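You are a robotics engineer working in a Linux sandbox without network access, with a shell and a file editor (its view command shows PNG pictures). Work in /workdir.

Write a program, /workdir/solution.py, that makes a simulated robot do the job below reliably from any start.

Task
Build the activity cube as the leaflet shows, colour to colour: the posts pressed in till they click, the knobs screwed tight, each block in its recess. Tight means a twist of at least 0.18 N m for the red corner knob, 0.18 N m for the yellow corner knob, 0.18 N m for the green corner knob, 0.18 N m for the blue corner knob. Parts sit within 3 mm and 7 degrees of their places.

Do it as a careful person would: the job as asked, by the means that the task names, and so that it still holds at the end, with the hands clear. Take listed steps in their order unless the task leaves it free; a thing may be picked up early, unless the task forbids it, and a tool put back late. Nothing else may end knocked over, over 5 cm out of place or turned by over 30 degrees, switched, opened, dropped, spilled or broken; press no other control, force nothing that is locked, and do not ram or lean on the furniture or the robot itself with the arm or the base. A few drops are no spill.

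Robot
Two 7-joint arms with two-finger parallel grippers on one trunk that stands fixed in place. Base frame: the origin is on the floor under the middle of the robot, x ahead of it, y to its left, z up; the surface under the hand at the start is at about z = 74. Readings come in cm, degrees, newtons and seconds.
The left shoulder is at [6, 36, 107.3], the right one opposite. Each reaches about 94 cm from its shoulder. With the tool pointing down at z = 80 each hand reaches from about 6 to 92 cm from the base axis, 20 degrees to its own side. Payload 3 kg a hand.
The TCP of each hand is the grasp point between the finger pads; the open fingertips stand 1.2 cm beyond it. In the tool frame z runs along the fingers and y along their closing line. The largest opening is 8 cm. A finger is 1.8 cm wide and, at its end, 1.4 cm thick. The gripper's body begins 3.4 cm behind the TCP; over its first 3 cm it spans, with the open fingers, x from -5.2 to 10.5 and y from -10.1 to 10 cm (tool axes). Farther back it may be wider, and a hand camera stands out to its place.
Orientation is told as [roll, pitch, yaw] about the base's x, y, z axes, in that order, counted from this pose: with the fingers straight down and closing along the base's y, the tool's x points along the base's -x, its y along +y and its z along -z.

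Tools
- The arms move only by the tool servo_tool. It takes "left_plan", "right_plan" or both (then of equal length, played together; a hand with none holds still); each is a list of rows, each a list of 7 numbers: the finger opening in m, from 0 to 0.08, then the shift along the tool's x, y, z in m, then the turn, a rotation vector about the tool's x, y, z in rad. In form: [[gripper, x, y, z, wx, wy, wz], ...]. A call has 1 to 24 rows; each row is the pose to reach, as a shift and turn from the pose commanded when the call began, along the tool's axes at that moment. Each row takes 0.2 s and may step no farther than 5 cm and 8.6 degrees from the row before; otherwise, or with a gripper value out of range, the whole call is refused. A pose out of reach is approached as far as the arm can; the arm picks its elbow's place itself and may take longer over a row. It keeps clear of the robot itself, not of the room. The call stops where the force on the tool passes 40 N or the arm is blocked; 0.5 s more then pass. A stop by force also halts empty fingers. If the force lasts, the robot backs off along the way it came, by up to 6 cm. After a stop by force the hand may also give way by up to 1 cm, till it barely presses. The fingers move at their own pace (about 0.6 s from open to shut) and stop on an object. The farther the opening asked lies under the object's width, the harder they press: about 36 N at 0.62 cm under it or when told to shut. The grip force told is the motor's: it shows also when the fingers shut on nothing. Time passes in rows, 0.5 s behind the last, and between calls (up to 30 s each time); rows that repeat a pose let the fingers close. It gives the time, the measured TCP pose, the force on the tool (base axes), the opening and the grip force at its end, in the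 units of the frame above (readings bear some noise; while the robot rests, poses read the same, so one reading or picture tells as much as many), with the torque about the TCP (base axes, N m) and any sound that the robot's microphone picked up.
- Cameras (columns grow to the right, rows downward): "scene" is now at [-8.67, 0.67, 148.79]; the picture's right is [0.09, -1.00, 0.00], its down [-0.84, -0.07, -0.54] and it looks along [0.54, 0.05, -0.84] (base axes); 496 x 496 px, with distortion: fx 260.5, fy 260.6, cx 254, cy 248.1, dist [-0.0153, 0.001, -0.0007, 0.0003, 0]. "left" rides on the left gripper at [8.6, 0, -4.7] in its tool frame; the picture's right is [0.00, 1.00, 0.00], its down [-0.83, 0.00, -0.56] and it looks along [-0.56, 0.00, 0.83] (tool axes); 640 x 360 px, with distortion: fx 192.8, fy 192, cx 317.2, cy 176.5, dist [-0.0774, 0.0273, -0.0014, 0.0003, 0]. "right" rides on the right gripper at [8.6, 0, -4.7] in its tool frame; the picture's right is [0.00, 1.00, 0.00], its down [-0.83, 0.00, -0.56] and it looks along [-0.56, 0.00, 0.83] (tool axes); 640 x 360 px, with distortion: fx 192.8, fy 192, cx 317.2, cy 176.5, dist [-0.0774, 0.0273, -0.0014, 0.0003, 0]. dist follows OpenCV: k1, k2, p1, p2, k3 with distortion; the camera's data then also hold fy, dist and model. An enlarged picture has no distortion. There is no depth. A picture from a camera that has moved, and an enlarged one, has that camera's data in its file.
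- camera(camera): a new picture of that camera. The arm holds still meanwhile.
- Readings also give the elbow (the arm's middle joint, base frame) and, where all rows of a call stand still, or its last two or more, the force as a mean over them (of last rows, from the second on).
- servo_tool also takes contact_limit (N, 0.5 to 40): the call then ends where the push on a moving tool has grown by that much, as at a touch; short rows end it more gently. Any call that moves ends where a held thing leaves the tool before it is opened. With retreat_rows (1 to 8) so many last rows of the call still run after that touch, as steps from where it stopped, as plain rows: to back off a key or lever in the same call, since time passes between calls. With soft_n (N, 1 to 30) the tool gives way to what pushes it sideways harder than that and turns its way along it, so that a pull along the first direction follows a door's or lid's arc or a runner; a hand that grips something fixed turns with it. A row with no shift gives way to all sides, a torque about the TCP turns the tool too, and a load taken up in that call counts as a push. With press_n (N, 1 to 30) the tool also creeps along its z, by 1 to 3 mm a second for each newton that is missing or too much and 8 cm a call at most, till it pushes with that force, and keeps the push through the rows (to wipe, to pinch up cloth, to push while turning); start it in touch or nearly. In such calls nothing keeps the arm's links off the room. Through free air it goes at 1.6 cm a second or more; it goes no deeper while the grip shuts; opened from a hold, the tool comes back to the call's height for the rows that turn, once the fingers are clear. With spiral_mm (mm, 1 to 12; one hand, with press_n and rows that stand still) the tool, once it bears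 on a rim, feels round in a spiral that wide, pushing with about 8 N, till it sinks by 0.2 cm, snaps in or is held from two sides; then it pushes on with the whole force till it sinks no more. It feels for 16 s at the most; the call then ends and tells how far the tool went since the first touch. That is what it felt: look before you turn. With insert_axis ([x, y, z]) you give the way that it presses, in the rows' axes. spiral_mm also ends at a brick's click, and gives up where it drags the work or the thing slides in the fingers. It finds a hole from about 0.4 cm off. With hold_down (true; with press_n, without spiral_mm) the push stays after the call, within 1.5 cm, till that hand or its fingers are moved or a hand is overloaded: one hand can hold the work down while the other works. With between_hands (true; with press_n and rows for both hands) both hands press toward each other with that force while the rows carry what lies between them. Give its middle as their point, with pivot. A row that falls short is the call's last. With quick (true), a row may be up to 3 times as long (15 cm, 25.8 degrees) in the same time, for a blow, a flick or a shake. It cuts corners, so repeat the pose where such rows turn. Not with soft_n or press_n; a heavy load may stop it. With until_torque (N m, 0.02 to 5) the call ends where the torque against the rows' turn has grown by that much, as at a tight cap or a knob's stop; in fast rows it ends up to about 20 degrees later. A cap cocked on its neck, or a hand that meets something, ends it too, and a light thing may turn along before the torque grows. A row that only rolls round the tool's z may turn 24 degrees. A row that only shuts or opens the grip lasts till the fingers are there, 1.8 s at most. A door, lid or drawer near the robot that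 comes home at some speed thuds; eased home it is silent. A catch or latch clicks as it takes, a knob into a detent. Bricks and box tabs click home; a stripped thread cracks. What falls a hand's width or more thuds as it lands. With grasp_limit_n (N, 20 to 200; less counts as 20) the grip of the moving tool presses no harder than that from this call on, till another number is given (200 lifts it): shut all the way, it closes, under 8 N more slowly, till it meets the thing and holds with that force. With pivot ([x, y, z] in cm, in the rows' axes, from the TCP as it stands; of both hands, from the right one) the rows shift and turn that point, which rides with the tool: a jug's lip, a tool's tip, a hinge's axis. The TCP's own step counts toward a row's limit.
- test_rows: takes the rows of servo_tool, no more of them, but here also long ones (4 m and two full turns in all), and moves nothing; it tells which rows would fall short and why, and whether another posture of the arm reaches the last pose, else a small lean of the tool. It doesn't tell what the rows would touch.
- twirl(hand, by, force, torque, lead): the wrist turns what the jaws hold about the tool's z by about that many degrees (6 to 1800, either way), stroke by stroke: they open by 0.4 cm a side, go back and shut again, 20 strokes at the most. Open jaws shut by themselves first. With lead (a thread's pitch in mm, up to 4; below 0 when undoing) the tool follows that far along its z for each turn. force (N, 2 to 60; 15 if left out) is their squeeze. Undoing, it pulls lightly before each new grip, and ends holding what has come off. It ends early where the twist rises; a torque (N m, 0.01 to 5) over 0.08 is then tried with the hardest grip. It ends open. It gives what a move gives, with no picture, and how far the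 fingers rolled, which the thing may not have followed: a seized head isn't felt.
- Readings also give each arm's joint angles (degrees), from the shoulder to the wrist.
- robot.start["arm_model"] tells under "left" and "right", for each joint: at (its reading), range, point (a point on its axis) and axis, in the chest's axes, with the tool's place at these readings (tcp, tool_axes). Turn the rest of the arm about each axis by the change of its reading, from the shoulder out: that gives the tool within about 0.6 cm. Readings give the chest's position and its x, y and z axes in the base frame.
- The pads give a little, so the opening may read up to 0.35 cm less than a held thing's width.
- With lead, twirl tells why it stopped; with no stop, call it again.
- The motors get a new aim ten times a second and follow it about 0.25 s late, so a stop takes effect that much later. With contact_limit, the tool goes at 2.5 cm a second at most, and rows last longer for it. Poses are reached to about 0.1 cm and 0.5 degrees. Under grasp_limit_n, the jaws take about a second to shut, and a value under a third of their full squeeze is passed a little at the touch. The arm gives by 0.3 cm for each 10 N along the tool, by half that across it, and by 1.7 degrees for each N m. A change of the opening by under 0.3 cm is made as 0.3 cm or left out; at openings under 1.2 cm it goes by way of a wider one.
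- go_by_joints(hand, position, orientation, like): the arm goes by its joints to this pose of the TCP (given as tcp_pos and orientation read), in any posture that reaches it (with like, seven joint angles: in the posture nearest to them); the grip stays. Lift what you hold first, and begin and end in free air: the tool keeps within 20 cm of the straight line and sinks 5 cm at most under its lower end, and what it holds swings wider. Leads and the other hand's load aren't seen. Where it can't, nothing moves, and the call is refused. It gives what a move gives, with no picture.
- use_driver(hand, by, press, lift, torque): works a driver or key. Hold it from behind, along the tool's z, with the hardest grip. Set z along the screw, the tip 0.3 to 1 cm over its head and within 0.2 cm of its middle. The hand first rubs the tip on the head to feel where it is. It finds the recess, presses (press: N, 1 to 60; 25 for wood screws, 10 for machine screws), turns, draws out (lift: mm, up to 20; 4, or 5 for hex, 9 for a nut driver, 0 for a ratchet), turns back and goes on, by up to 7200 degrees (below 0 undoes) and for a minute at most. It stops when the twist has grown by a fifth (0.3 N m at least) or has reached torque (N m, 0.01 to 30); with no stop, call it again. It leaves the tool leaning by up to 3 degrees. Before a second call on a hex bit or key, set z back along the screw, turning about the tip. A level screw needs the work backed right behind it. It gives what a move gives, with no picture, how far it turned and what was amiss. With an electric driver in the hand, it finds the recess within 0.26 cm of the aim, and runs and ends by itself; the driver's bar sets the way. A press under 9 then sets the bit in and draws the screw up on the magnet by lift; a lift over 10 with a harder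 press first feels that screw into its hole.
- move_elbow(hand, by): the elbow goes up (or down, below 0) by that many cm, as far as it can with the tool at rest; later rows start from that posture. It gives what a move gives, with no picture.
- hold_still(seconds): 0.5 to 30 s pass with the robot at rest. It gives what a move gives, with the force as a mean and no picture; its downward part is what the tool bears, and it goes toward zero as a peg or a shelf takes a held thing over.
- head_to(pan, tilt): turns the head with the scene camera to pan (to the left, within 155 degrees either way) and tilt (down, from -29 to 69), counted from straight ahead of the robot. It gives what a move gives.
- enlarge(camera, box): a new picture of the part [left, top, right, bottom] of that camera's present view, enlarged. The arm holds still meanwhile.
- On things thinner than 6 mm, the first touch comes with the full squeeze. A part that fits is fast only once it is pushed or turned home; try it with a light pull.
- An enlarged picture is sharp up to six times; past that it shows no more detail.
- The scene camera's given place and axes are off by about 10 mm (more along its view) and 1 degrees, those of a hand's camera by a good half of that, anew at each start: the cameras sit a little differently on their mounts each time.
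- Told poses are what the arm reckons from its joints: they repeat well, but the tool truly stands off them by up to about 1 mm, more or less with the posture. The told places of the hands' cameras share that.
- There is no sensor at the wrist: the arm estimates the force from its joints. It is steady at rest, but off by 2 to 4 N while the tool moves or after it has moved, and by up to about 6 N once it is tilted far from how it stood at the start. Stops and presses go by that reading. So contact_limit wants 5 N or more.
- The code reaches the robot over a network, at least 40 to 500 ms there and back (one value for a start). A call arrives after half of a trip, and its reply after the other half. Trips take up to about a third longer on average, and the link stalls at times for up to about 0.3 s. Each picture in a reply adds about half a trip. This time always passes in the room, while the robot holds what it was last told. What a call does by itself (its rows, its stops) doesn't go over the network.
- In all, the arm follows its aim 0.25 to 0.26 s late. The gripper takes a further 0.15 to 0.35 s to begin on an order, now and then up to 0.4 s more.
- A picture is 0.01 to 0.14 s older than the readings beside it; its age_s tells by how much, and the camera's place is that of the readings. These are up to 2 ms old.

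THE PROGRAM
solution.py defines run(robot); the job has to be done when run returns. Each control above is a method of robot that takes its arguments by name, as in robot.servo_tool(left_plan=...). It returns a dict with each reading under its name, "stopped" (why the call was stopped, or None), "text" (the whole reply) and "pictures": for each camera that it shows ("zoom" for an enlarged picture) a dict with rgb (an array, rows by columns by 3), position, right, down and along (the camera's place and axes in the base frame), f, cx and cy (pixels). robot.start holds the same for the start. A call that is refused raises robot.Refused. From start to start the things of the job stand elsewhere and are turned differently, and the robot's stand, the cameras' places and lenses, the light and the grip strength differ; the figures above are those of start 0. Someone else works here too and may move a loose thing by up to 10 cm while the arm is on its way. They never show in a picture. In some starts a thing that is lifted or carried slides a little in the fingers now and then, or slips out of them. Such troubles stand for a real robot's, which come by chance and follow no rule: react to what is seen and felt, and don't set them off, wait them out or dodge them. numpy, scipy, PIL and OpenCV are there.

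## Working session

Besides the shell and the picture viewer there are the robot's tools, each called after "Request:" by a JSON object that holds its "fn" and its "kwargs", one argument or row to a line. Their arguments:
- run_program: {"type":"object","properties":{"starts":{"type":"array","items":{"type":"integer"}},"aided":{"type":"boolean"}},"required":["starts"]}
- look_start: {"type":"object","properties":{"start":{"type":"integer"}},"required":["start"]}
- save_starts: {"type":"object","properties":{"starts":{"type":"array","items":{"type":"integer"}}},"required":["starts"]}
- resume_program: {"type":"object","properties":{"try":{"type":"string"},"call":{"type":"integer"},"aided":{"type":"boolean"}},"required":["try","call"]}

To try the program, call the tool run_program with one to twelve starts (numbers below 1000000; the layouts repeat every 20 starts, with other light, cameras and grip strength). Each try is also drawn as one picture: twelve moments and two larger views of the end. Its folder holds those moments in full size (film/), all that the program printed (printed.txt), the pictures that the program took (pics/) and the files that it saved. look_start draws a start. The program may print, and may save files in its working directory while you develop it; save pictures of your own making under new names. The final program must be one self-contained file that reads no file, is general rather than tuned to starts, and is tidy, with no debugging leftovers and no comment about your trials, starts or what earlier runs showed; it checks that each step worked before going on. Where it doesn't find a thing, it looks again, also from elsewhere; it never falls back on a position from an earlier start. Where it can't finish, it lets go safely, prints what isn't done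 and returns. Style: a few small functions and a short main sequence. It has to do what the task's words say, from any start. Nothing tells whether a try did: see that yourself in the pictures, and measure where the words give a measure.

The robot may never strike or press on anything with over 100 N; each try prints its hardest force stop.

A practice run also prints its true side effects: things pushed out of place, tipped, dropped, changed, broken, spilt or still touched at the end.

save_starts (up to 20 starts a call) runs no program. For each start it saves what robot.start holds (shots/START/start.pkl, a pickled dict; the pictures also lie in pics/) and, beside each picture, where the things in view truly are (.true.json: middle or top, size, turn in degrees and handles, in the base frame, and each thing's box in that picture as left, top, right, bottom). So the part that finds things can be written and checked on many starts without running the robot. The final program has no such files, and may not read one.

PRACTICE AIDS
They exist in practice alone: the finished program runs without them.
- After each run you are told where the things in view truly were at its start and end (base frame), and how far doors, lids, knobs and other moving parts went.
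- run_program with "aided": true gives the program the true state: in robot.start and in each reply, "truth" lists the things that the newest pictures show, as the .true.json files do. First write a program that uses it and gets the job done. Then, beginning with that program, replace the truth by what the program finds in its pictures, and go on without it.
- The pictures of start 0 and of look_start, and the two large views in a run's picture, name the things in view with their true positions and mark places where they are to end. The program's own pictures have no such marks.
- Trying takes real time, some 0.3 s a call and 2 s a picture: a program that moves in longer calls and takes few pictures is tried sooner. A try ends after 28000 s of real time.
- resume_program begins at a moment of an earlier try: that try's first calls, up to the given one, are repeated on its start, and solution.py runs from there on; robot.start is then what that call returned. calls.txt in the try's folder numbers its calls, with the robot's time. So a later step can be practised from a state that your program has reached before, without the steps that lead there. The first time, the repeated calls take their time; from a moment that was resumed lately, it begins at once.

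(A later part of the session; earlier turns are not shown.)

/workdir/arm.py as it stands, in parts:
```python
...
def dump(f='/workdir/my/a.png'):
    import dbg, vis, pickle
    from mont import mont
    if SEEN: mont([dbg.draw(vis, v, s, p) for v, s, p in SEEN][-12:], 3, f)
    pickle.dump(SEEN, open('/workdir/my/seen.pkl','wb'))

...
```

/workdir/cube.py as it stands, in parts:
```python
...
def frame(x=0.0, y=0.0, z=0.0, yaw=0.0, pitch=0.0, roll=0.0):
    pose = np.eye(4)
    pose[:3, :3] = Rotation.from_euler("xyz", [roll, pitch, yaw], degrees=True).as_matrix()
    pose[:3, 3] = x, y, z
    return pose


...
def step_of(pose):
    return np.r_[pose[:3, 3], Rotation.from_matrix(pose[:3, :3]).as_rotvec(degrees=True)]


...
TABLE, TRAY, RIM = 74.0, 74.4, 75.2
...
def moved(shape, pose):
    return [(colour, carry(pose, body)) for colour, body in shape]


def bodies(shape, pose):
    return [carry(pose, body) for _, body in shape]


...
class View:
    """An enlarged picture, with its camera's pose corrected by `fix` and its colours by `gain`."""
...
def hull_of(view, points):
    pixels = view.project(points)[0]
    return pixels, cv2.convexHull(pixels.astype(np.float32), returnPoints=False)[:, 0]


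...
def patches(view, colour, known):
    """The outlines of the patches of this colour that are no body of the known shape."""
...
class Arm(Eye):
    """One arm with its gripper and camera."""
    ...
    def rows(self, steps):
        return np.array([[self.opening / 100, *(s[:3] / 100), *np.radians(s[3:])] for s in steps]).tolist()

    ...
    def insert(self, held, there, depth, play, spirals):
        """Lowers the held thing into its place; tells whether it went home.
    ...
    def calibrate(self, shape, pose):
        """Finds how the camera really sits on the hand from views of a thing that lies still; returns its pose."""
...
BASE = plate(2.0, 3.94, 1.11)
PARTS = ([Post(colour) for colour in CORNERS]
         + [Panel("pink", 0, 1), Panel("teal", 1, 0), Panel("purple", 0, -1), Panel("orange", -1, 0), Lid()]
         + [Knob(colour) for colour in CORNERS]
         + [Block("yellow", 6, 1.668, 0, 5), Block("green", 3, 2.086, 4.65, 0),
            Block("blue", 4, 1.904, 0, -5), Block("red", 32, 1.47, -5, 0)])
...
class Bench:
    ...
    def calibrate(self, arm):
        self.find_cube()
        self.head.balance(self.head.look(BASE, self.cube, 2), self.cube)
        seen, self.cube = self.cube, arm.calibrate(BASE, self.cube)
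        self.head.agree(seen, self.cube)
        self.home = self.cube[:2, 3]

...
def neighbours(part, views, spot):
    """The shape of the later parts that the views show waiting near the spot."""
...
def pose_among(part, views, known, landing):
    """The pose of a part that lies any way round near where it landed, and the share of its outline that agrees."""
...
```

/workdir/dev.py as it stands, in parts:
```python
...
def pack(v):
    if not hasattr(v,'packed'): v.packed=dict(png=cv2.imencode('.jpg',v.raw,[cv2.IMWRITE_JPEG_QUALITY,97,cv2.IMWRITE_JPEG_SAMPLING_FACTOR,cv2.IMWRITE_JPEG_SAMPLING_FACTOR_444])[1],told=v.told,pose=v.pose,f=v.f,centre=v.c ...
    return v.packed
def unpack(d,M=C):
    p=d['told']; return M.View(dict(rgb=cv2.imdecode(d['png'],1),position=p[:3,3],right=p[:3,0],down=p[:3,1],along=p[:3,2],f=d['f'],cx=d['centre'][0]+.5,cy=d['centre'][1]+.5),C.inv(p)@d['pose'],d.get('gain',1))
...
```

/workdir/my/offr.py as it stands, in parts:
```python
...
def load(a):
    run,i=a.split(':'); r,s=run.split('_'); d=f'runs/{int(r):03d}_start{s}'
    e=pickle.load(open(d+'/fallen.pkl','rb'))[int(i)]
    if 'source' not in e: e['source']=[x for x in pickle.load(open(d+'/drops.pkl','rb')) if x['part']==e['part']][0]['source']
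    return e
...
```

View /workdir/runs/050_start119/film.png

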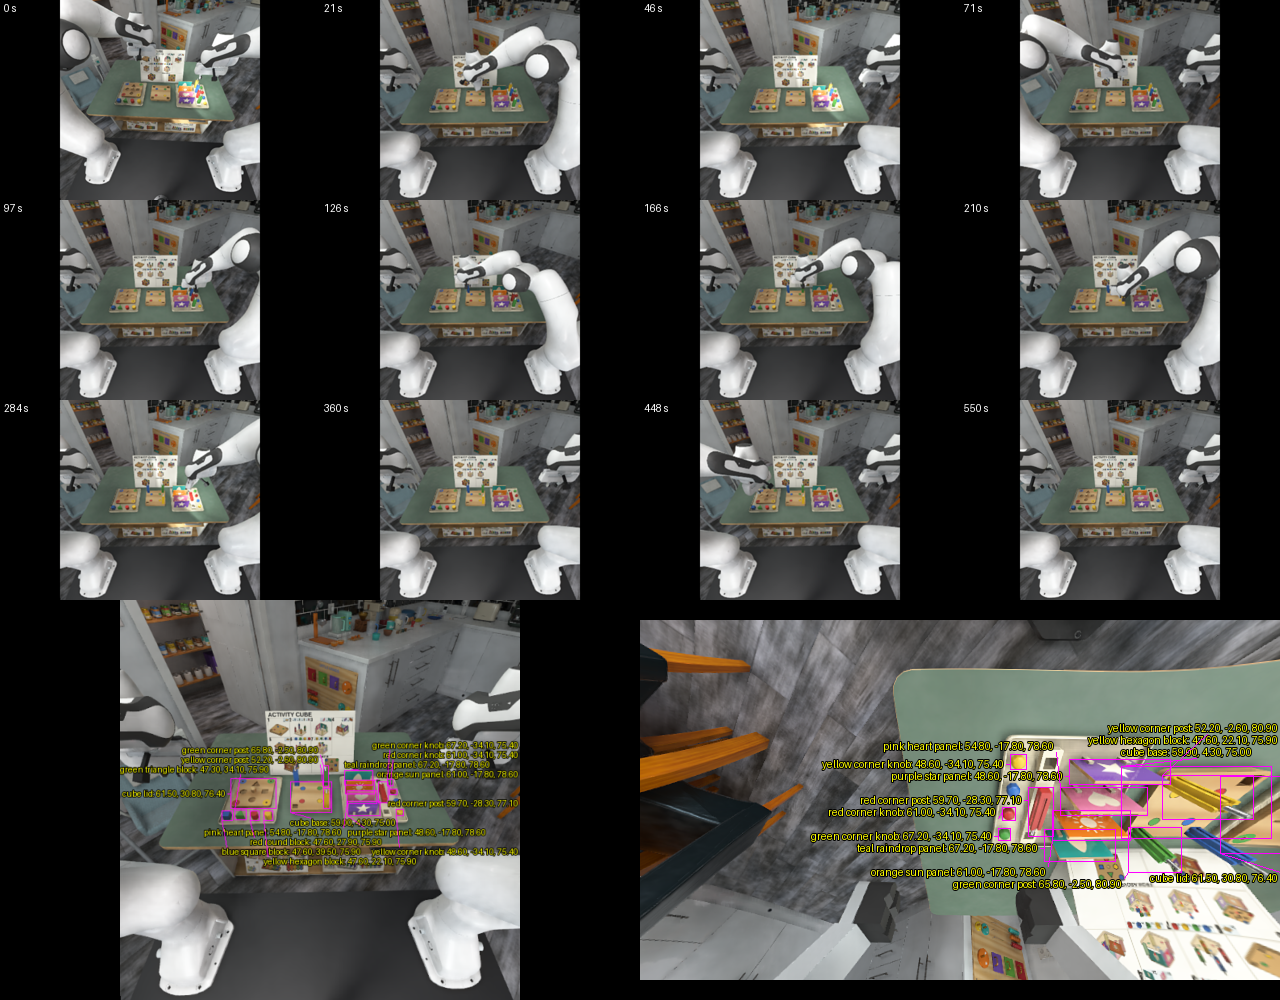

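View /workdir/runs/050_start118/film.png

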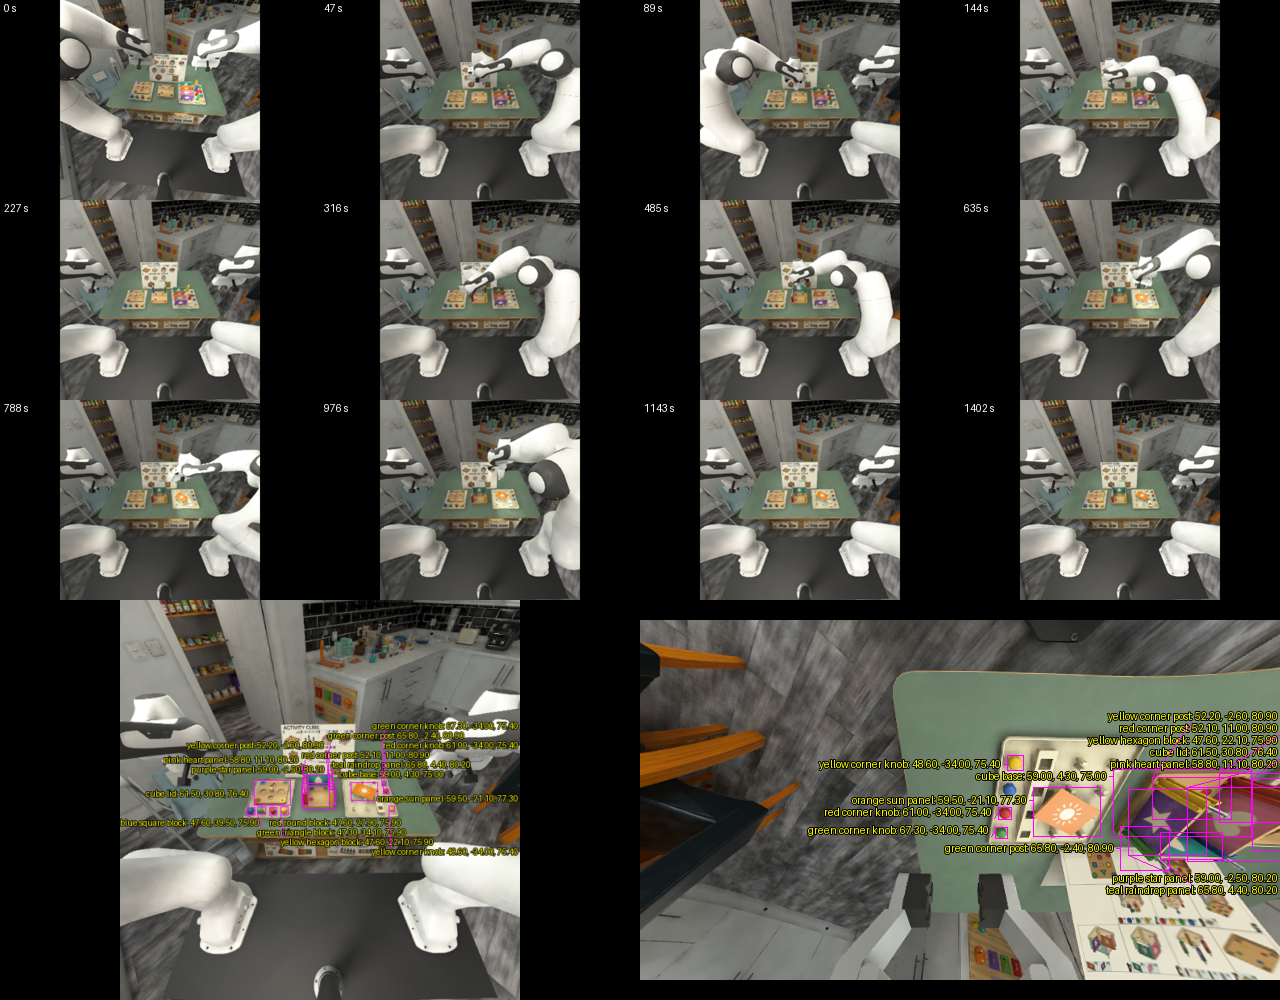

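View /workdir/runs/050_start127/film.png

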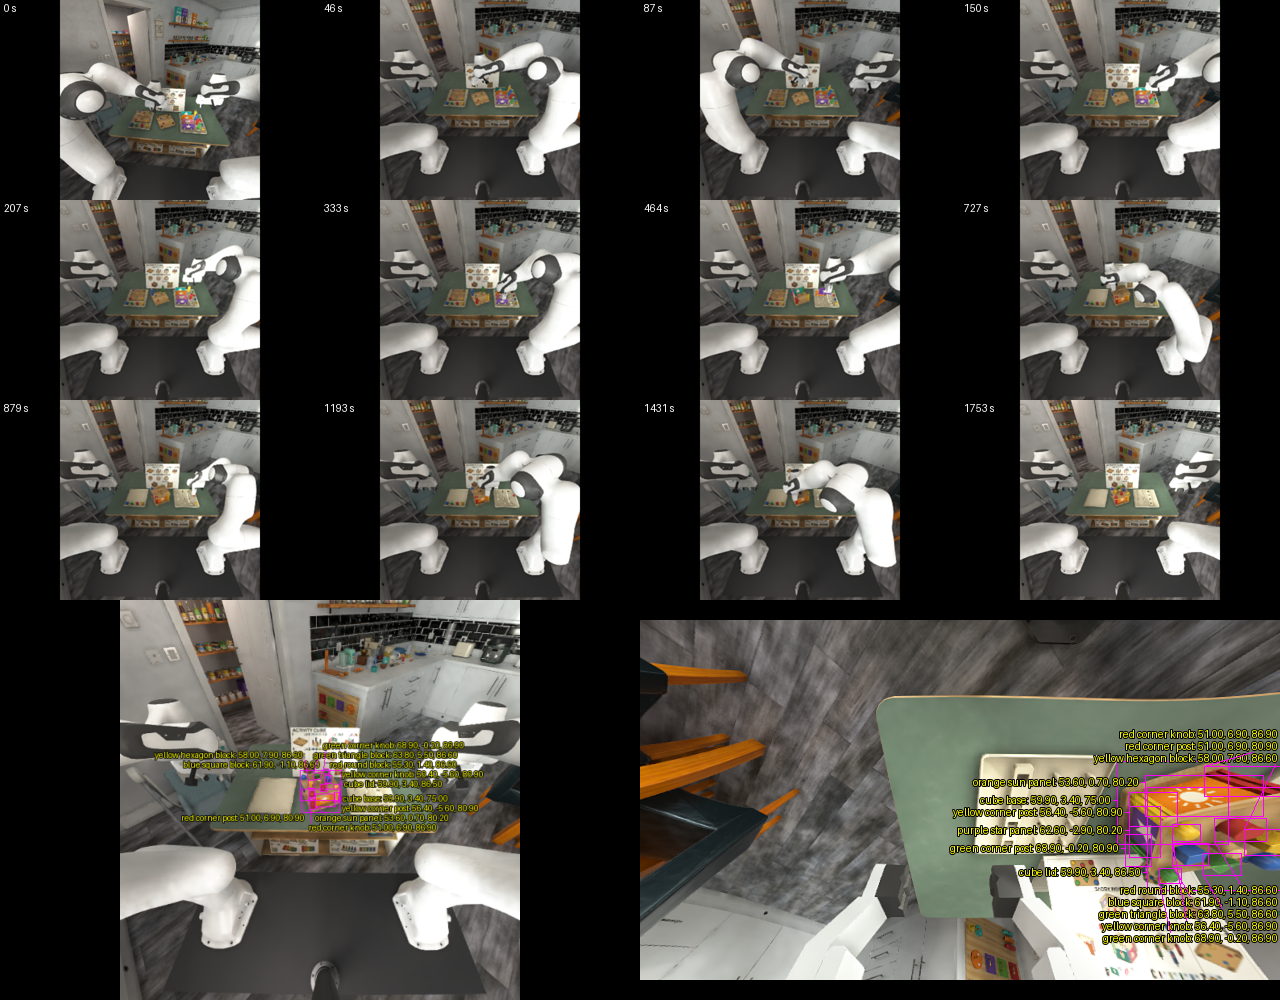

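```bash
cd /workdir && cat runs/050_start119/pics/010_zoom.json; echo; python - <<'E'
import json,glob,numpy as np
np.set_printoptions(suppress=True,precision=2)
for f in sorted(glob.glob('runs/050_start119/pics/*_zoom.json')):
    d=json.load(open(f)); n=int(f.split('/')[-1][:3])
    if n<300 and d['position'][0]>10: print(n,np.array(d['position']),round(d['f']),end=' | ')
E
ls my; cat drop3.py; cat my/fv.py
```

```text
{"position": [-7.72, -0.01, 149.87], "right": [-0.0015, -1.0, 0.0], "down": [-0.7652, 0.0011, -0.6437], "along": [0.6437, -0.0009, -0.7652], "f": 592.8, "cx": 462.5, "cy": 233.0, "age_s": 0.039}
16 [ 46.32   6.13 105.63] 423 | 18 [48.88 -4.61 95.72] 380 | 20 [48.89 12.31 95.69] 376 | 23 [54.54 12.52 95.7 ] 297 | 25 [42.88  4.39 95.67] 477 | 28 [59.52 -6.19 95.69] 394 | 30 [ 50.45  -6.27 103.64] 483 | 33 [ 66.84   2.92 100.77] 373 | 35 [ 52.41  -1.75 100.71] 322 | 47 [ 47.56   4.25 105.69] 426 | 50 [50.16 13.08 95.72] 375 | 52 [50.18 -3.92 95.7 ] 376 | 55 [55.84 -4.02 95.74] 295 | 57 [44.13  4.   95.59] 473 | 60 [60.74 14.67 95.66] 389 | 62 [ 51.75  14.64 103.7 ] 487 | 65 [ 68.19   5.52 100.75] 380 | 67 [ 53.66  10.13 100.67] 322 | 70 [50.66  4.47 97.19] 403 | 80 [ 52.54 -28.19  97.19] 347 | 84 [ 52.53 -28.51  93.21] 390 | 97 [57.37 11.12 92.36] 303 | 98 [57.37 11.12 92.37] 293 | 121 [ 40.34 -28.25  97.03] 341 | 124 [ 40.1  -28.4   93.25] 394 | 134 [57.26 -2.71 92.21] 210 | 135 [57.26 -2.71 92.21] 292 | 153 [ 58.7  -28.08  97.11] 345 | 156 [ 58.74 -28.49  93.22] 392 | 165 [43.66 -2.63 92.38] 265 | 166 [43.66 -2.64 92.39] 292 | 183 [ 46.53 -28.26  97.14] 345 | 187 [ 46.35 -28.36  93.21] 392 | 197 [ 46.32 -28.48  97.19] 347 | 201 [ 65.97 -25.84  97.76] 250 | 203 [ 60.92 -38.3   97.75] 239 | 206 [ 47.3  -37.46  97.65] 236 | 208 [ 44.02 -24.28  97.67] 241 |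 210 [ 55.59 -16.93  97.69] 257 | 214 [ 67.54 -18.55  97.66] 216 | 216 [ 62.6  -31.09  97.74] 208 | 218 [ 48.8  -30.23  97.67] 206 | 220 [ 45.69 -17.    97.69] 211 | 223 [57.22 -9.8  97.72] 225 | 240 [ 48.51 -28.23  97.23] 349 | 242 [ 48.98 -28.82  97.18] 347 | 257 [37.68 20.18 97.13] 394 | 263 [ 33.51  45.1  109.63] 221 | 264 [ 33.51 -45.05 109.71] 218 | 265 [ 33.51  45.1  109.63] 680 | 266 [ 33.51 -45.05 109.71] 655 | 267 [ 33.51 -45.05 109.71] 675 | 268 [ 33.51  45.1  109.64] 717 | 269 [ 33.51 -45.05 109.71] 675 | 270 [ 33.51 -45.05 109.71] 661 | 272 [38.12 26.42 97.22] 394 | 274 [40.7  29.53 97.25] 394 | 289 [ 44.82 -27.62  97.25] 349 | 291 [ 47.8  -28.46  97.22] 347 | 296 [ 33.5   45.18 109.68] 222 | 297 [ 33.5  -45.07 109.77] 218 | 298 [ 33.5  -45.07 109.77] 661 | 299 [ 33.5  -45.07 109.77] 675 | a.png
all.png
b.png
b0.txt
b1.txt
bare.py
bench.py
bundle.py
cal_45_68.pkl
cal_66_54.pkl
cube_v1.py
cube_v2.py
cube_v4.py
cube_v5.py
cube_v6.py
cube_v7a.py
cube_v7b.py
cube_v8a.py
cube_v8b.py
cube_v8c.py
drops.py
e1.pkl
fv.py
hs.py
hues.py
ih.py
lev.py
lid.pkl
multi.py
offl.py
offp.py
offq.py
offr.py
pan.pkl
pan.py
pan2.py
panels.pkl
peg.py
posts.pkl
postz.py
rect.py
rescore.py
seen.pkl
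seen_blocks.pkl
seen_knob.pkl
seen_knob2.pkl
seen_knob3.pkl
seen_panels.pkl
stat.py
state.pkl
surv.py
unused.py
v1.py
v2.py
wb.py
x0
x1
"""drop each part once, let the program recover it"""
import sys,pickle,traceback; sys.path.insert(0,'/workdir')
import numpy as np, cube as C, dev
from cube import *
def truth(b,p):
    colour,kind=p.name.split()
    for bx in ([130,130,430,430],[250,100,490,340],[20,100,260,340]):
        r=b.right.robot.enlarge(camera='scene',box=bx)
        t=[t for t in r.get('truth',[]) if colour in t['name'] and kind in t['name']]
        if t: return t[0]['centre'],t[0]['yaw'],t[0]['tilt']
OUT=[]
def watch():
    ex,pl,pa,bs=C.examine,Rescue.plan,C.pose_among,C.bare_spot
    def pose_among(p,views,known,landing):
        OUT[-1].update(views=[dev.pack(v) for v in views],known=known)
        r=pa(p,views,known,landing); OUT[-1].update(pose=r[0],share=r[1]); return r
    def examine(b,a,p,landing):
        e=dict(part=p.name,landing=landing.copy(),home=b.home,side=a.side,cube=b.cube,source=SRC[0]); OUT.append(e)
        pose,known=ex(b,a,p,landing); own=np.vstack([x for _,x in p.shape])
        dev.log('=  examined',carry(pose,(own.min(0)+own.max(0))/2),'tilt',np.degrees(np.arccos(pose[2,2])).round(),'share',round(e['share'],2),'entry',len(OUT)-1)
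        print('    seen',len(OUT)-1,'tilt',np.degrees(np.arccos(pose[2,2])).round(),round(e['share'],2))
        return pose,known
    def plan(self,pose,known):
        r=hand,op,held,rest=pl(self,pose,known); put=rest@inv(held); ask=np.degrees(np.arccos(min(1,abs((pose@inv(held))[:3,1]@hand[:3,1])))).round()
        OUT[-1].update(hand=hand,op=op,call=dev.N[0]); print('      askew',ask,'tip',rest[2,2].round(2))
        dev.log('=  plan askew',ask,'hand',hand[:3,3],'z',hand[:3,2],'x',hand[:3,0],'op',round(op,1),'hold',inv(held)[:3,3],inv(held)[:3,2],'| put',put[:3,3],'z',put[:3,2],'x',put[:3,0],'tip',rest[2,2].round(2),'call',dev.N[0])
        return r
    def bare_spot(v,near):
        r=bs(v,near); OUT[-1]['bare']=dev.pack(v),near; dev.log('=  bare',r-near); return r
    C.examine,Rescue.plan,C.pose_among,C.bare_spot=examine,plan,pose_among,bare_spot
SRC=[None]
def trial(b,p,rng,jit,tilt):
    arm,s=C.locate(b,p)
    for k in range(4):
        source,held=C.pick(b,arm,p,s); SRC[0]=source
        try:
            arm.rise(arm.pose[2,3]+rng.uniform(6,14))
            arm.go(frame(*rng.normal(0,jit,2))@arm.pose@frame(pitch=rng.normal(0,tilt),roll=rng.normal(0,.75*tilt)))
        except Slip: print('   (slip)')
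        landing=np.r_[(arm.pose@held)[:2,3],TRAY]
        arm.grip(p.width+.6); arm.play([np.zeros(6)]*5)
        t=truth(b,p); dev.log('=  dropped',p.name,t,'call',dev.N[0])
        if t is None and p.name!='blue post' or t and t[2]>2: print(p.name,t)
        STATES.append(dict(call=dev.N[0],part=p.name,bench=dev.freeze(b),side=arm.side,source=source,landing=landing.copy(),order=[q.name for q in C.PARTS]))
        n=len(OUT); s=Rescue(b,arm,p,source,landing).sighting()
        if len(OUT)>n: break
    for a in b.arms: a.park()
    u=truth(b,p); dev.log('=  after',u); print('  ->',p.name,u)
STATES=[]
def main(robot):
    watch(); b=Bench(robot)
    persist(b,b.calibrate,b.right); persist(b,b.calibrate,b.left); persist(b,b.draw_near,b.left)
    rng=np.random.default_rng(int(abs(robot.start['right_tcp_pos'][0]*1000+robot.start['left_tcp_pos'][1]*77))+SALT)
    first=FIRST[rng.integers(len(FIRST))]; print('first',first)
    try:
        for i,p in enumerate(C.PARTS[:min(8,first+3)]):
            if i>=first: trial(b,p,rng,*((.45,3) if i<4 else (.7,3)))
            persist(b,lambda q:C.install(b,q),p)
            if i>=first: print('  installed')
    except Setback as x: print('END',p.name,str(x)[:60],truth(b,p))
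    except Exception: print(traceback.format_exc()[-400:])
    finally: pickle.dump(OUT,open('fallen.pkl','wb')); pickle.dump(STATES,open('drops.pkl','wb'))
FIRST=[1,4,5,6,7]; SALT=0
def run(robot): dev.run(robot,main)
import cv2,pickle,sys,numpy as np
sys.path.insert(0,'/workdir')
import cube as C, dev
ims=[]
for a in sys.argv[1:]:
    run,i=a.split(':'); r,s=run.split('_')
    e=pickle.load(open(f'runs/{int(r):03d}_start{s}/fallen.pkl','rb'))[int(i)]
    p=[q for q in C.PARTS if q.name==e['part']][0]; row=[]
    for v in e.get('views',[]):
        im=np.ascontiguousarray(cv2.imdecode(v['png'],1)[:,:,::-1]); V=dev.unpack(v)
        if 'pose' in e:
            for b in C.bodies(p.shape,e['pose']):
                px,o=C.hull_of(V,b); cv2.polylines(im,[np.int32(px[o])],True,(0,0,0),1)
        row.append(cv2.resize(im,(480,270),interpolation=cv2.INTER_AREA))
    ims.append(np.hstack((row+[np.zeros((270,480,3),np.uint8)]*4)[:4]))
cv2.imwrite('my/a.png',np.vstack(ims))
```

```bash
cd /workdir && cat > my/replay.py <<'E'
"""rebuild the right arm's calibration and the look_round views of a self-contained run from its pics"""
import sys,json,cv2,pickle,numpy as np
sys.path.insert(0,'/workdir')
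import cube as C, dev
np.set_printoptions(suppress=True,precision=2,linewidth=200)
def pic(run,n):
    d=json.load(open(f'{run}/pics/{n:03d}_zoom.json')); d['rgb']=cv2.imread(f'{run}/pics/{n:03d}_zoom.png')[:,:,::-1]; return d
def calib(run,ns,base):
    a=C.Arm.__new__(C.Arm); a.fix,a.gain,a.sign=np.eye(4),np.array([1,1,1.12]),-1
    it=iter(ns); a.go=lambda *x,**k:None; a.look=lambda *x:C.View(pic(run,next(it)),a.fix,a.gain)
    cube=a.calibrate(C.BASE,base); return a,cube
if __name__=='__main__':
    run='runs/050_start119'
    a,cube=calib(run,[16,18,20,23,25,28,30,33,35],C.frame(59,4.3,74))
    print(C.step_of(a.fix),a.gain,C.step_of(cube))
    sets=[[dev.pack(type('V',(),dict(raw=np.ascontiguousarray(p['rgb']),gain=a.gain,told=(v:=C.View(p,a.fix,a.gain)).told,pose=v.pose,f=v.f,centre=v.centre))) for p in (pic(run,n) for n in ns)] for ns in ([201,203,206,208,210],[214,216,218,220,223])]
    pickle.dump((sets,cube),open('my/r119.pkl','wb'))
E
python my/replay.py && cat > my/t119.py <<'E'
import sys,pickle,cv2,numpy as np
sys.path.insert(0,'/workdir')
import cube as C, dev
from cube import *
sets,cube=pickle.load(open('my/r119.pkl','rb')); part=PARTS[3]
built=moved(sum((moved(d.shape,d.seat) for d in PARTS[:3]),BASE),cube)
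landing=np.array([54.8,-28.3,TRAY]); spot=landing+(0,0,3); rows=[]
for s in sets:
    views=[dev.unpack(v) for v in s]
    nb=neighbours(part,views,spot); print([(c,b.mean(0).round(1)) for c,b in nb if c not in('wood',None)])
    pose,share=pose_among(part,views,built+nb,landing); spot=np.vstack(bodies(part.shape,pose)).mean(0); print(step_of(pose),spot,share)
    row=[]
    for v,d in zip(views,s):
        im=np.ascontiguousarray(cv2.imdecode(d['png'],1)[:,:,::-1])
        for b in bodies(part.shape,pose):
            px,o=hull_of(v,b); cv2.polylines(im,[np.int32(px[o])],True,(0,0,0),1)
        for p in patches(v,'red',built+nb): cv2.polylines(im,[np.int32(p)],True,(255,0,0),1)
        row.append(cv2.resize(im,(640,360),interpolation=cv2.INTER_AREA))
    rows+=row
rows+=[0*rows[0]]*2
cv2.imwrite('my/a.png',np.vstack([np.hstack(rows[i:i+3]) for i in (0,3,6)]))
E
python my/t119.py
```

```text
[ 0.03 -0.27  1.54  0.02 -0.6  -0.09] [0.99 1.   1.1 ] [59.02  4.13 74.    0.    0.   -0.04]
[('pink', array([ 54.6, -17.9,  78.6])), ('pink', array([ 55.1, -17.9,  78.6])), ('teal', array([ 66.9, -17.8,  78.6])), ('teal', array([ 67.5, -17.8,  78.6])), ('purple', array([ 48.4, -17.8,  78.6])), ('purple', array([ 48.9, -17.8,  78.6])), ('orange', array([ 61.2, -17.8,  78.5])), ('orange', array([ 61.7, -17.8,  78.6])), ('blue', array([ 54.8, -34.1,  75.5])), ('green', array([ 67.2, -34.2,  75.5])), ('yellow', array([ 48.6, -34.2,  75.5])), ('red', array([ 61. , -34.1,  75.5])), ('yellow', array([ 63.8, -19.4,  75.9])), ('green', array([ 67.8, -33.2,  75.9])), ('blue', array([ 54.2, -34.3,  75.9]))]
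[ 56.29 -14.72  81.75  97.7   -2.74   2.29] [ 56.28 -21.13  80.88] 0.15936684116057817
[('pink', array([ 54.6, -17.9,  78.6])), ('pink', array([ 55.1, -17.9,  78.6])), ('teal', array([ 67. , -17.8,  78.6])), ('teal', array([ 67.5, -17.8,  78.6])), ('purple', array([ 48.4, -17.8,  78.6])), ('purple', array([ 48.9, -17.9,  78.6])), ('orange', array([ 60.8, -17.9,  78.6])), ('orange', array([ 61.3, -17.9,  78.6])), ('blue', array([ 54.8, -34.2,  75.5])), ('green', array([ 67.2, -34.2,  75.5])), ('yellow', array([ 48.6, -34.2,  75.5])), ('red', array([ 61. , -34.2,  75.5])), ('yellow', array([50.9,  1. , 75.9])), ('green', array([67.1,  0.2, 75.9])), ('blue', array([ 54.8, -34.8,  75.9]))]
[ 56.6  -23.35  82.31 -73.28  -0.77 -30.46] [ 58.4  -17.46  84.28] 0.13468891206117484
```

View /workdir/my/a.png

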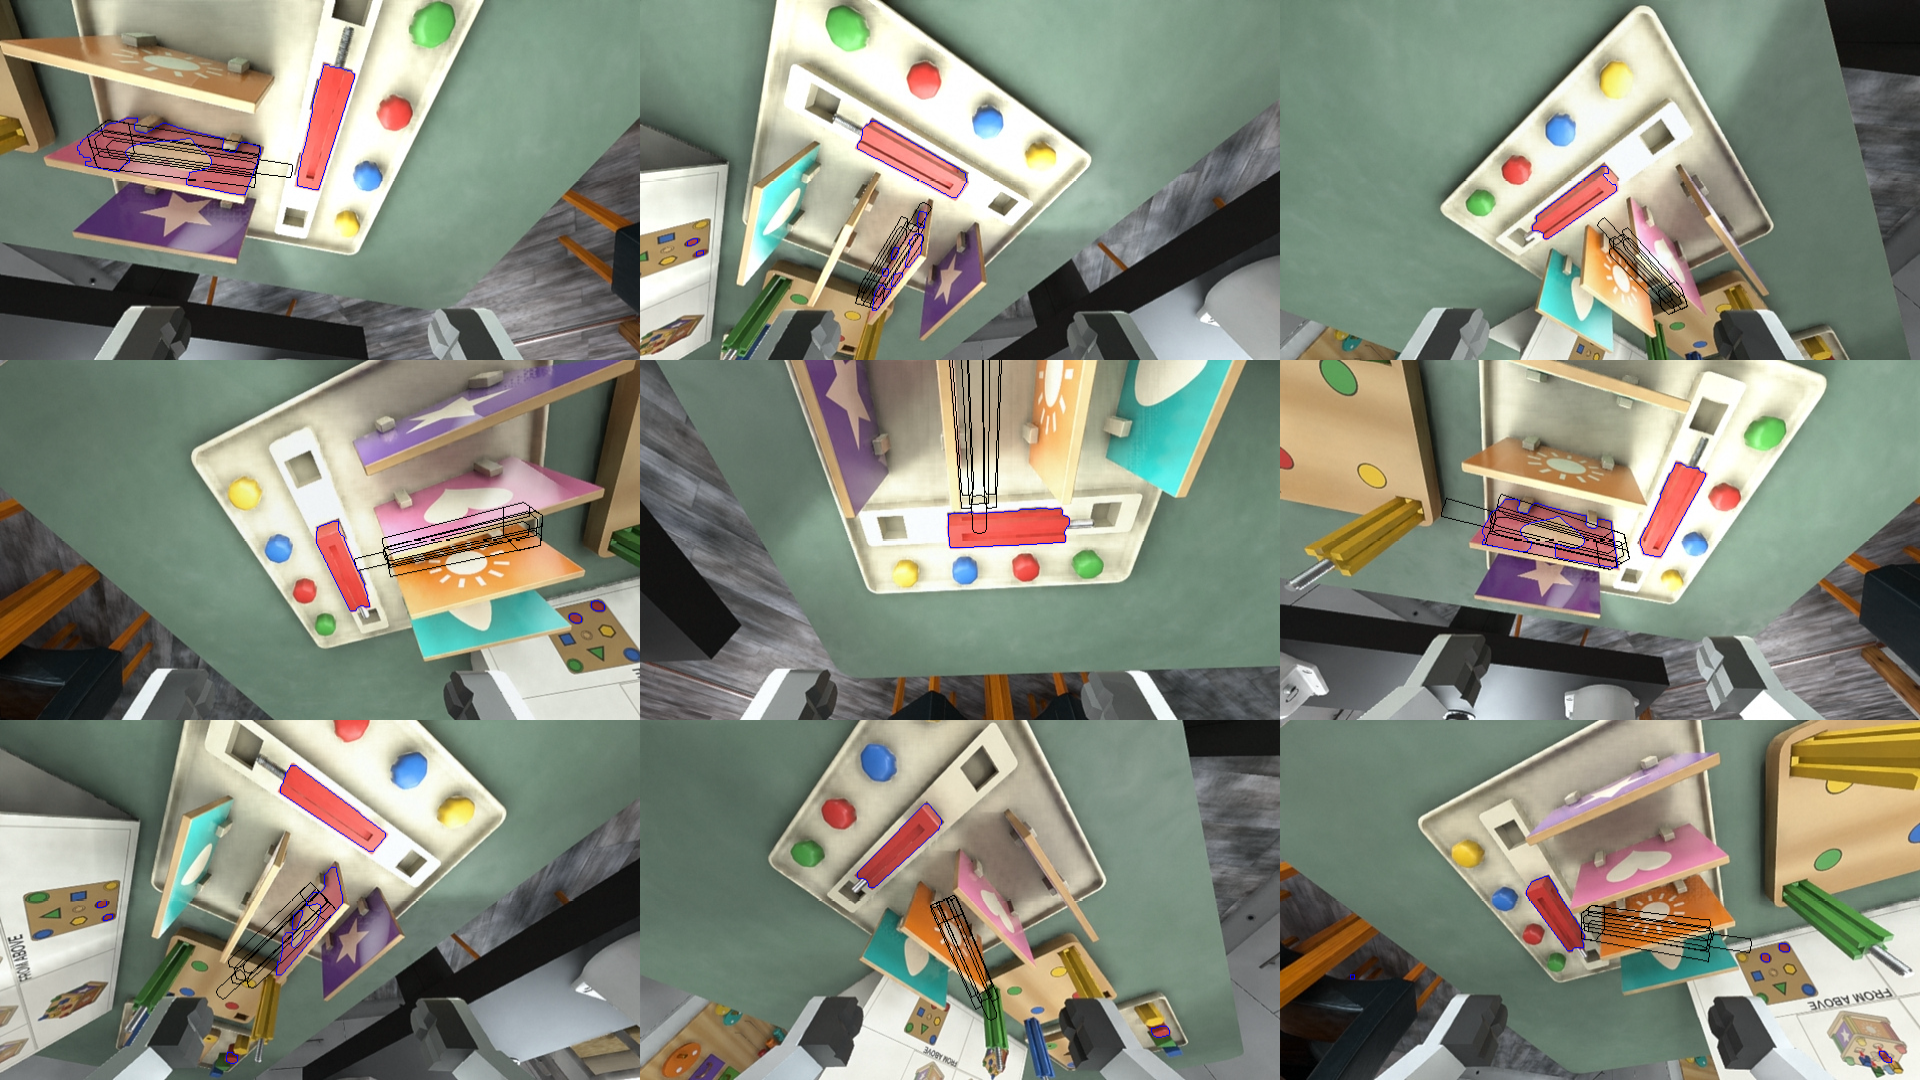

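```bash
cd /workdir && python - <<'E'
import json,glob,numpy as np,pickle,sys
sys.path.insert(0,'/workdir')
import cube as C
np.set_printoptions(suppress=True,precision=1,linewidth=200)
out=[]
for f in sorted(glob.glob('runs/050_start118/pics/*_zoom.json')):
    d=json.load(open(f)); n=int(f.split('/')[-1][:3])
    if (n<40 or 300<n<420) and d['position'][0]>10: out.append('%d:%.0f'%(n,d['position'][2]))
print(' '.join(out))
for f in sorted(glob.glob('runs/0*/fallen.pkl')):
    try: E=pickle.load(open(f,'rb'))
    except Exception as x: print(f,x); continue
    for i,e in enumerate(E):
        if isinstance(e,dict) and 'pose' in e and 'known' in e and 'panel' in e['part']:
            p=[q for q in C.PARTS if q.name==e['part']][0]; c=np.vstack(C.bodies(p.shape[-1:],e['pose']))
            src=e.get('source')
            print(f[5:17],i,e['part'][:6],'mid',c.mean(0)-(src[:3,3]*(1,1,0) if src is not None else 0),'z',c[:,2].min().round(1),c[:,2].max().round(1),'slope',np.degrees(np.arccos(abs(e['pose'][2,0]))).round(),'share',round(e.get('share',0),2),'plan' if 'hand' in e else '')
E
```

```text
17:106 19:96 22:96 24:96 27:96 29:96 32:104 35:101 38:101 307:95 310:90 317:99 318:99 332:96 333:96 343:95 346:90 357:95 360:98 362:98 364:98 366:98 369:98 387:98 389:98 391:98 393:98 395:98 412:98 414:98 416:98 418:98
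036_start0/f 0 pink p mid [ 36.9 -17.8  78. ] z 74.4 81.6 slope 55.0 share 0.67 
036_start0/f 1 pink p mid [ 35.3 -14.8  78.6] z 74.3 82.8 slope 90.0 share 0.96 
036_start0/f 2 orange mid [ 43.8 -18.   80.7] z 76.4 84.9 slope 66.0 share 0.77 
036_start0/f 3 orange mid [ 40.4 -41.1  78.8] z 73.9 83.8 slope 90.0 share 0.78 
036_start1/f 1 pink p mid [ 47.6 -20.5  79.7] z 76.6 82.7 slope 42.0 share 0.74 
036_start1/f 2 pink p mid [ 47.6 -20.5  79.7] z 76.6 82.7 slope 42.0 share 0.76 
036_start1/f 3 pink p mid [ 47.6 -20.5  79.7] z 76.7 82.7 slope 42.0 share 0.7 
036_start1/f 4 pink p mid [ 46.6 -17.5  77.3] z 77.0 77.6 slope 0.0 share 0.9 
036_start1/f 5 pink p mid [ 46.6 -17.5  77.3] z 77.0 77.6 slope 0.0 share 0.9 
036_start1/f 6 teal p mid [ 66.1 -17.7  75.5] z 74.0 77.0 slope 16.0 share 0.69 
036_start1/f 7 teal p mid [ 66.1 -17.7  75.5] z 74.0 77.0 slope 16.0 share 0.7 
036_start1/f 8 teal p mid [ 66.2 -17.4  75.4] z 73.9 76.9 slope 16.0 share 0.68 
036_start1/f 9 teal p mid [ 66.2 -17.4  75.4] z 74.0 76.9 slope 16.0 share 0.76 
036_start1/f 10 teal p mid [ 66.2 -17.4  75.4] z 73.9 76.9 slope 16.0 share 0.7 
036_start1/f 11 orange mid [ 59.1 -16.9  76.9] z 74.4 79.5 slope 34.0 share 0.65 
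036_start10/ 0 pink p mid [ 61.3 -19.3  79.7] z 76.6 82.7 slope 42.0 share 0.64 
036_start10/ 1 purple mid [ 61.9 -21.6  78.5] z 74.3 82.7 slope 90.0 share 0.83 
036_start10/ 2 orange mid [ 72.6 -18.5  76.9] z 74.4 79.5 slope 34.0 share 0.84 
036_start10/ 3 orange mid [ 58.6 -45.6  80. ] z 73.9 86.1 slope 90.0 share 0.94 
036_start10/ 4 orange mid [ 62.9 -47.6  75.1] z 73.9 76.3 slope 8.0 share 0.86 
036_start10/ 5 orange mid [ 54.8 -48.5  74.3] z 73.9 74.7 slope 1.0 share 0.63 
036_start10/ 6 orange mid [ 55.1 -48.3  76. ] z 73.9 78.1 slope 25.0 share 0.29 
036_start2/f 0 pink p mid [ 54.2 -15.2  79.6] z 76.6 82.7 slope 42.0 share 0.76 
036_start2/f 5 teal p mid [ 66.9 -13.5  76. ] z 73.9 78.0 slope 24.0 share 0.74 
036_start2/f 6 teal p mid [ 66.9 -13.6  76. ] z 73.9 78.2 slope 24.0 share 0.77 
036_start2/f 7 teal p mid [ 67.  -13.6  76.1] z 73.9 78.2 slope 24.0 share 0.7 
036_start2/f 8 teal p mid [ 67.  -13.6  76.2] z 74.0 78.3 slope 24.0 share 0.76 
036_start2/f 9 teal p mid [ 66.9 -13.6  76.2] z 74.1 78.4 slope 23.0 share 0.79 
036_start2/f 10 purple mid [ 48.4 -13.1  77.7] z 77.0 78.3 slope 5.0 share 0.69 
036_start2/f 11 purple mid [ 48.4 -13.   77.7] z 77.0 78.3 slope 5.0 share 0.68 
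036_start2/f 12 purple mid [ 48.3 -13.1  77.7] z 77.0 78.4 slope 5.0 share 0.68 
036_start2/f 13 purple mid [ 48.2 -13.1  77.7] z 77.0 78.4 slope 5.0 share 0.7 
036_start2/f 14 purple mid [ 48.2 -13.1  77.7] z 77.0 78.4 slope 5.0 share 0.7 
036_start2/f 15 orange mid [ 50.4 -37.2  78.9] z 73.9 84.0 slope 90.0 share 0.82 
036_start6/f 0 pink p mid [ 58.3 -24.5  78. ] z 74.4 81.6 slope 55.0 share 0.64 
036_start6/f 1 pink p mid [ 59.7 -50.8  75.2] z 74.0 76.3 slope 7.0 share 0.87 
036_start6/f 2 pink p mid [ 59.7 -50.8  75.1] z 74.0 76.3 slope 7.0 share 0.89 
036_start6/f 3 pink p mid [ 59.7 -50.8  75.1] z 74.0 76.3 slope 7.0 share 0.89 
036_start6/f 4 pink p mid [ 59.8 -50.8  75.1] z 74.0 76.3 slope 7.0 share 0.89 
036_start6/f 5 teal p mid [ 68.3 -21.3  78.5] z 74.4 82.7 slope 56.0 share 0.71 
036_start6/f 6 teal p mid [ 59.3 -49.4  75.9] z 74.4 77.3 slope 10.0 share 0.82 
036_start6/f 7 teal p mid [ 59.3 -49.4  75.8] z 74.4 77.3 slope 10.0 share 0.81 
036_start6/f 8 teal p mid [ 59.2 -49.6  75.9] z 74.5 77.3 slope 10.0 share 0.8 
036_start6/f 9 teal p mid [ 56.5 -51.4  75.3] z 74.3 76.3 slope 6.0 share 0.79 
036_start6/f 10 purple mid [ 57.5 -26.2  77.3] z 77.0 77.6 slope 0.0 share 0.68 
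036_start6/f 11 purple mid [ 54.8 -27.1  77.3] z 77.0 77.6 slope 0.0 share 0.71 
036_start6/f 12 purple mid [ 53.3 -49.8  75.4] z 74.0 76.7 slope 14.0 share 0.74 
036_start6/f 13 purple mid [ 52.6 -50.   75.3] z 74.0 76.6 slope 13.0 share 0.67 
036_start6/f 14 purple mid [ 52.2 -50.2  75.3] z 74.0 76.5 slope 13.0 share 0.74 
036_start6/f 15 orange mid [ 89.3 -43.   79.2] z 74.1 84.2 slope 53.0 share 0.44 
036_start6/f 16 orange mid [ 89.2 -42.4  79.7] z 74.1 85.3 slope 60.0 share 0.33 
036_start6/f 17 orange mid [ 89.7 -45.1  74.6] z 74.1 75.0 slope 1.0 share 0.5 
036_start6/f 18 orange mid [ 89.4 -43.1  79.2] z 74.1 84.2 slope 52.0 share 0.45 
036_start6/f 19 orange mid [ 89.1 -43.   79.2] z 74.1 84.3 slope 54.0 share 0.41 
037_start0/f 0 purple mid [-7.7  1.9 75.2] z 74.0 76.3 slope 10.0 share 0.76 
037_start1/f 0 teal p mid [-2.9  0.5 79.7] z 76.7 82.7 slope 42.0 share 0.77 plan
037_start1/f 1 purple mid [-5.2  2.5 75.4] z 74.0 76.8 slope 15.0 share 0.71 
037_start11/ 0 teal p mid [-0.7  0.4 81.1] z 76.9 85.4 slope 90.0 share 0.97 
037_start11/ 1 purple mid [-0.2 -3.  79.8] z 74.3 85.3 slope 89.0 share 0.95 plan
037_start11/ 2 orange mid [-1.3  2.1 80.4] z 76.2 84.5 slope 33.0 share 0.12 
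037_start12/ 0 orange mid [10.   0.4 76.2] z 74.0 78.4 slope 22.0 share 0.77 
037_start15/ 0 purple mid [ 6.9 -0.3 77.3] z 77.0 77.6 slope 0.0 share 0.71 plan
037_start15/ 1 purple mid [ 7.3  2.3 77.3] z 77.0 77.6 slope 0.0 share 0.77 plan
037_start15/ 2 purple mid [ 8.   6.9 76.4] z 74.0 78.7 slope 19.0 share 0.83 plan
037_start15/ 3 purple mid [ 7.6  8.5 76. ] z 73.9 78.1 slope 17.0 share 0.86 
037_start3/f 0 orange mid [-4.1 -1.4 77.2] z 76.9 77.5 slope 0.0 share 0.84 plan
037_start5/f 0 purple mid [-11.2  12.2  74.3] z 74.0 74.7 slope 0.0 share 0.76 
037_start8/f 0 orange mid [ 2.  -2.3 77. ] z 74.4 79.7 slope 19.0 share 0.75 plan
```

```bash
cd /workdir && cat > my/t118.py <<'E'
import sys,pickle,cv2,numpy as np
sys.path.insert(0,'/workdir'); sys.path.insert(0,'/workdir/my')
import cube as C, dev
from cube import *
from replay import *
run='runs/050_start118'
a,cube=calib(run,[17,19,22,24,27,29,32,35,38],frame(59,4.3,74)); part=PARTS[7]
built=moved(sum((moved(d.shape,d.seat) for d in PARTS[:7]),BASE),cube)
landing=np.array([61,-17.8,TRAY]); spot=landing+(0,0,3); rows=[]; out=[]
for ns in ([360,362,364,366,369],[387,389,391,393,395]):
    pics=[pic(run,n) for n in ns]; views=[View(p,a.fix,a.gain) for p in pics]
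    nb=neighbours(part,views,spot)
    pose,share=pose_among(part,views,built+nb,landing); spot=np.vstack(bodies(part.shape,pose)).mean(0); print(step_of(pose),spot,share,pose[:3,0])
    out.append(dict(pose=pose,known=built+nb,source=frame(61,-17.8,TRAY),home=cube[:2,3],part=part.name,side='right',cube=cube))
    for v,p in list(zip(views,pics))[1:4]:
        im=np.ascontiguousarray(p['rgb'][:,:,::-1])
        for b in bodies(part.shape[-1:],pose):
            px,o=hull_of(v,b); cv2.polylines(im,[np.int32(px[o])],True,(0,0,0),1)
        rows.append(cv2.resize(im,(640,360),interpolation=cv2.INTER_AREA))
pickle.dump(out,open('my/r118.pkl','wb')); pickle.dump((a.fix,a.gain,cube),open('my/cal118.pkl','wb'))
cv2.imwrite('my/a.png',np.vstack([np.hstack(rows[i:i+3]) for i in (0,3)]))
E
python my/t118.py; sed -n 345,358p runs/050_start118/calls.txt
```

```text
[ 60.91 -21.38  77.18 -14.25 -88.44 -14.7 ] [ 56.35 -19.86  77.24] 0.6230104299305357 [ 0.01 -0.01  1.  ]
[ 62.16 -23.53  77.23 -24.23 -87.11 -25.55] [ 58.08 -21.    77.28] 0.7040830166245703 [ 0.   -0.02  1.  ]
345 726.4 s enlarge
346 748.1 s servo_tool
347 753.1 s servo_tool
348 753.6 s test_rows
349 754.1 s test_rows
350 756.0 s servo_tool
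351 763.0 s servo_tool
352 766.6 s servo_tool
353 771.3 s servo_tool
354 773.9 s servo_tool
355 777.3 s servo_tool
356 779.1 s servo_tool
357 781.3 s servo_tool
358 782.7 s servo_tool
```

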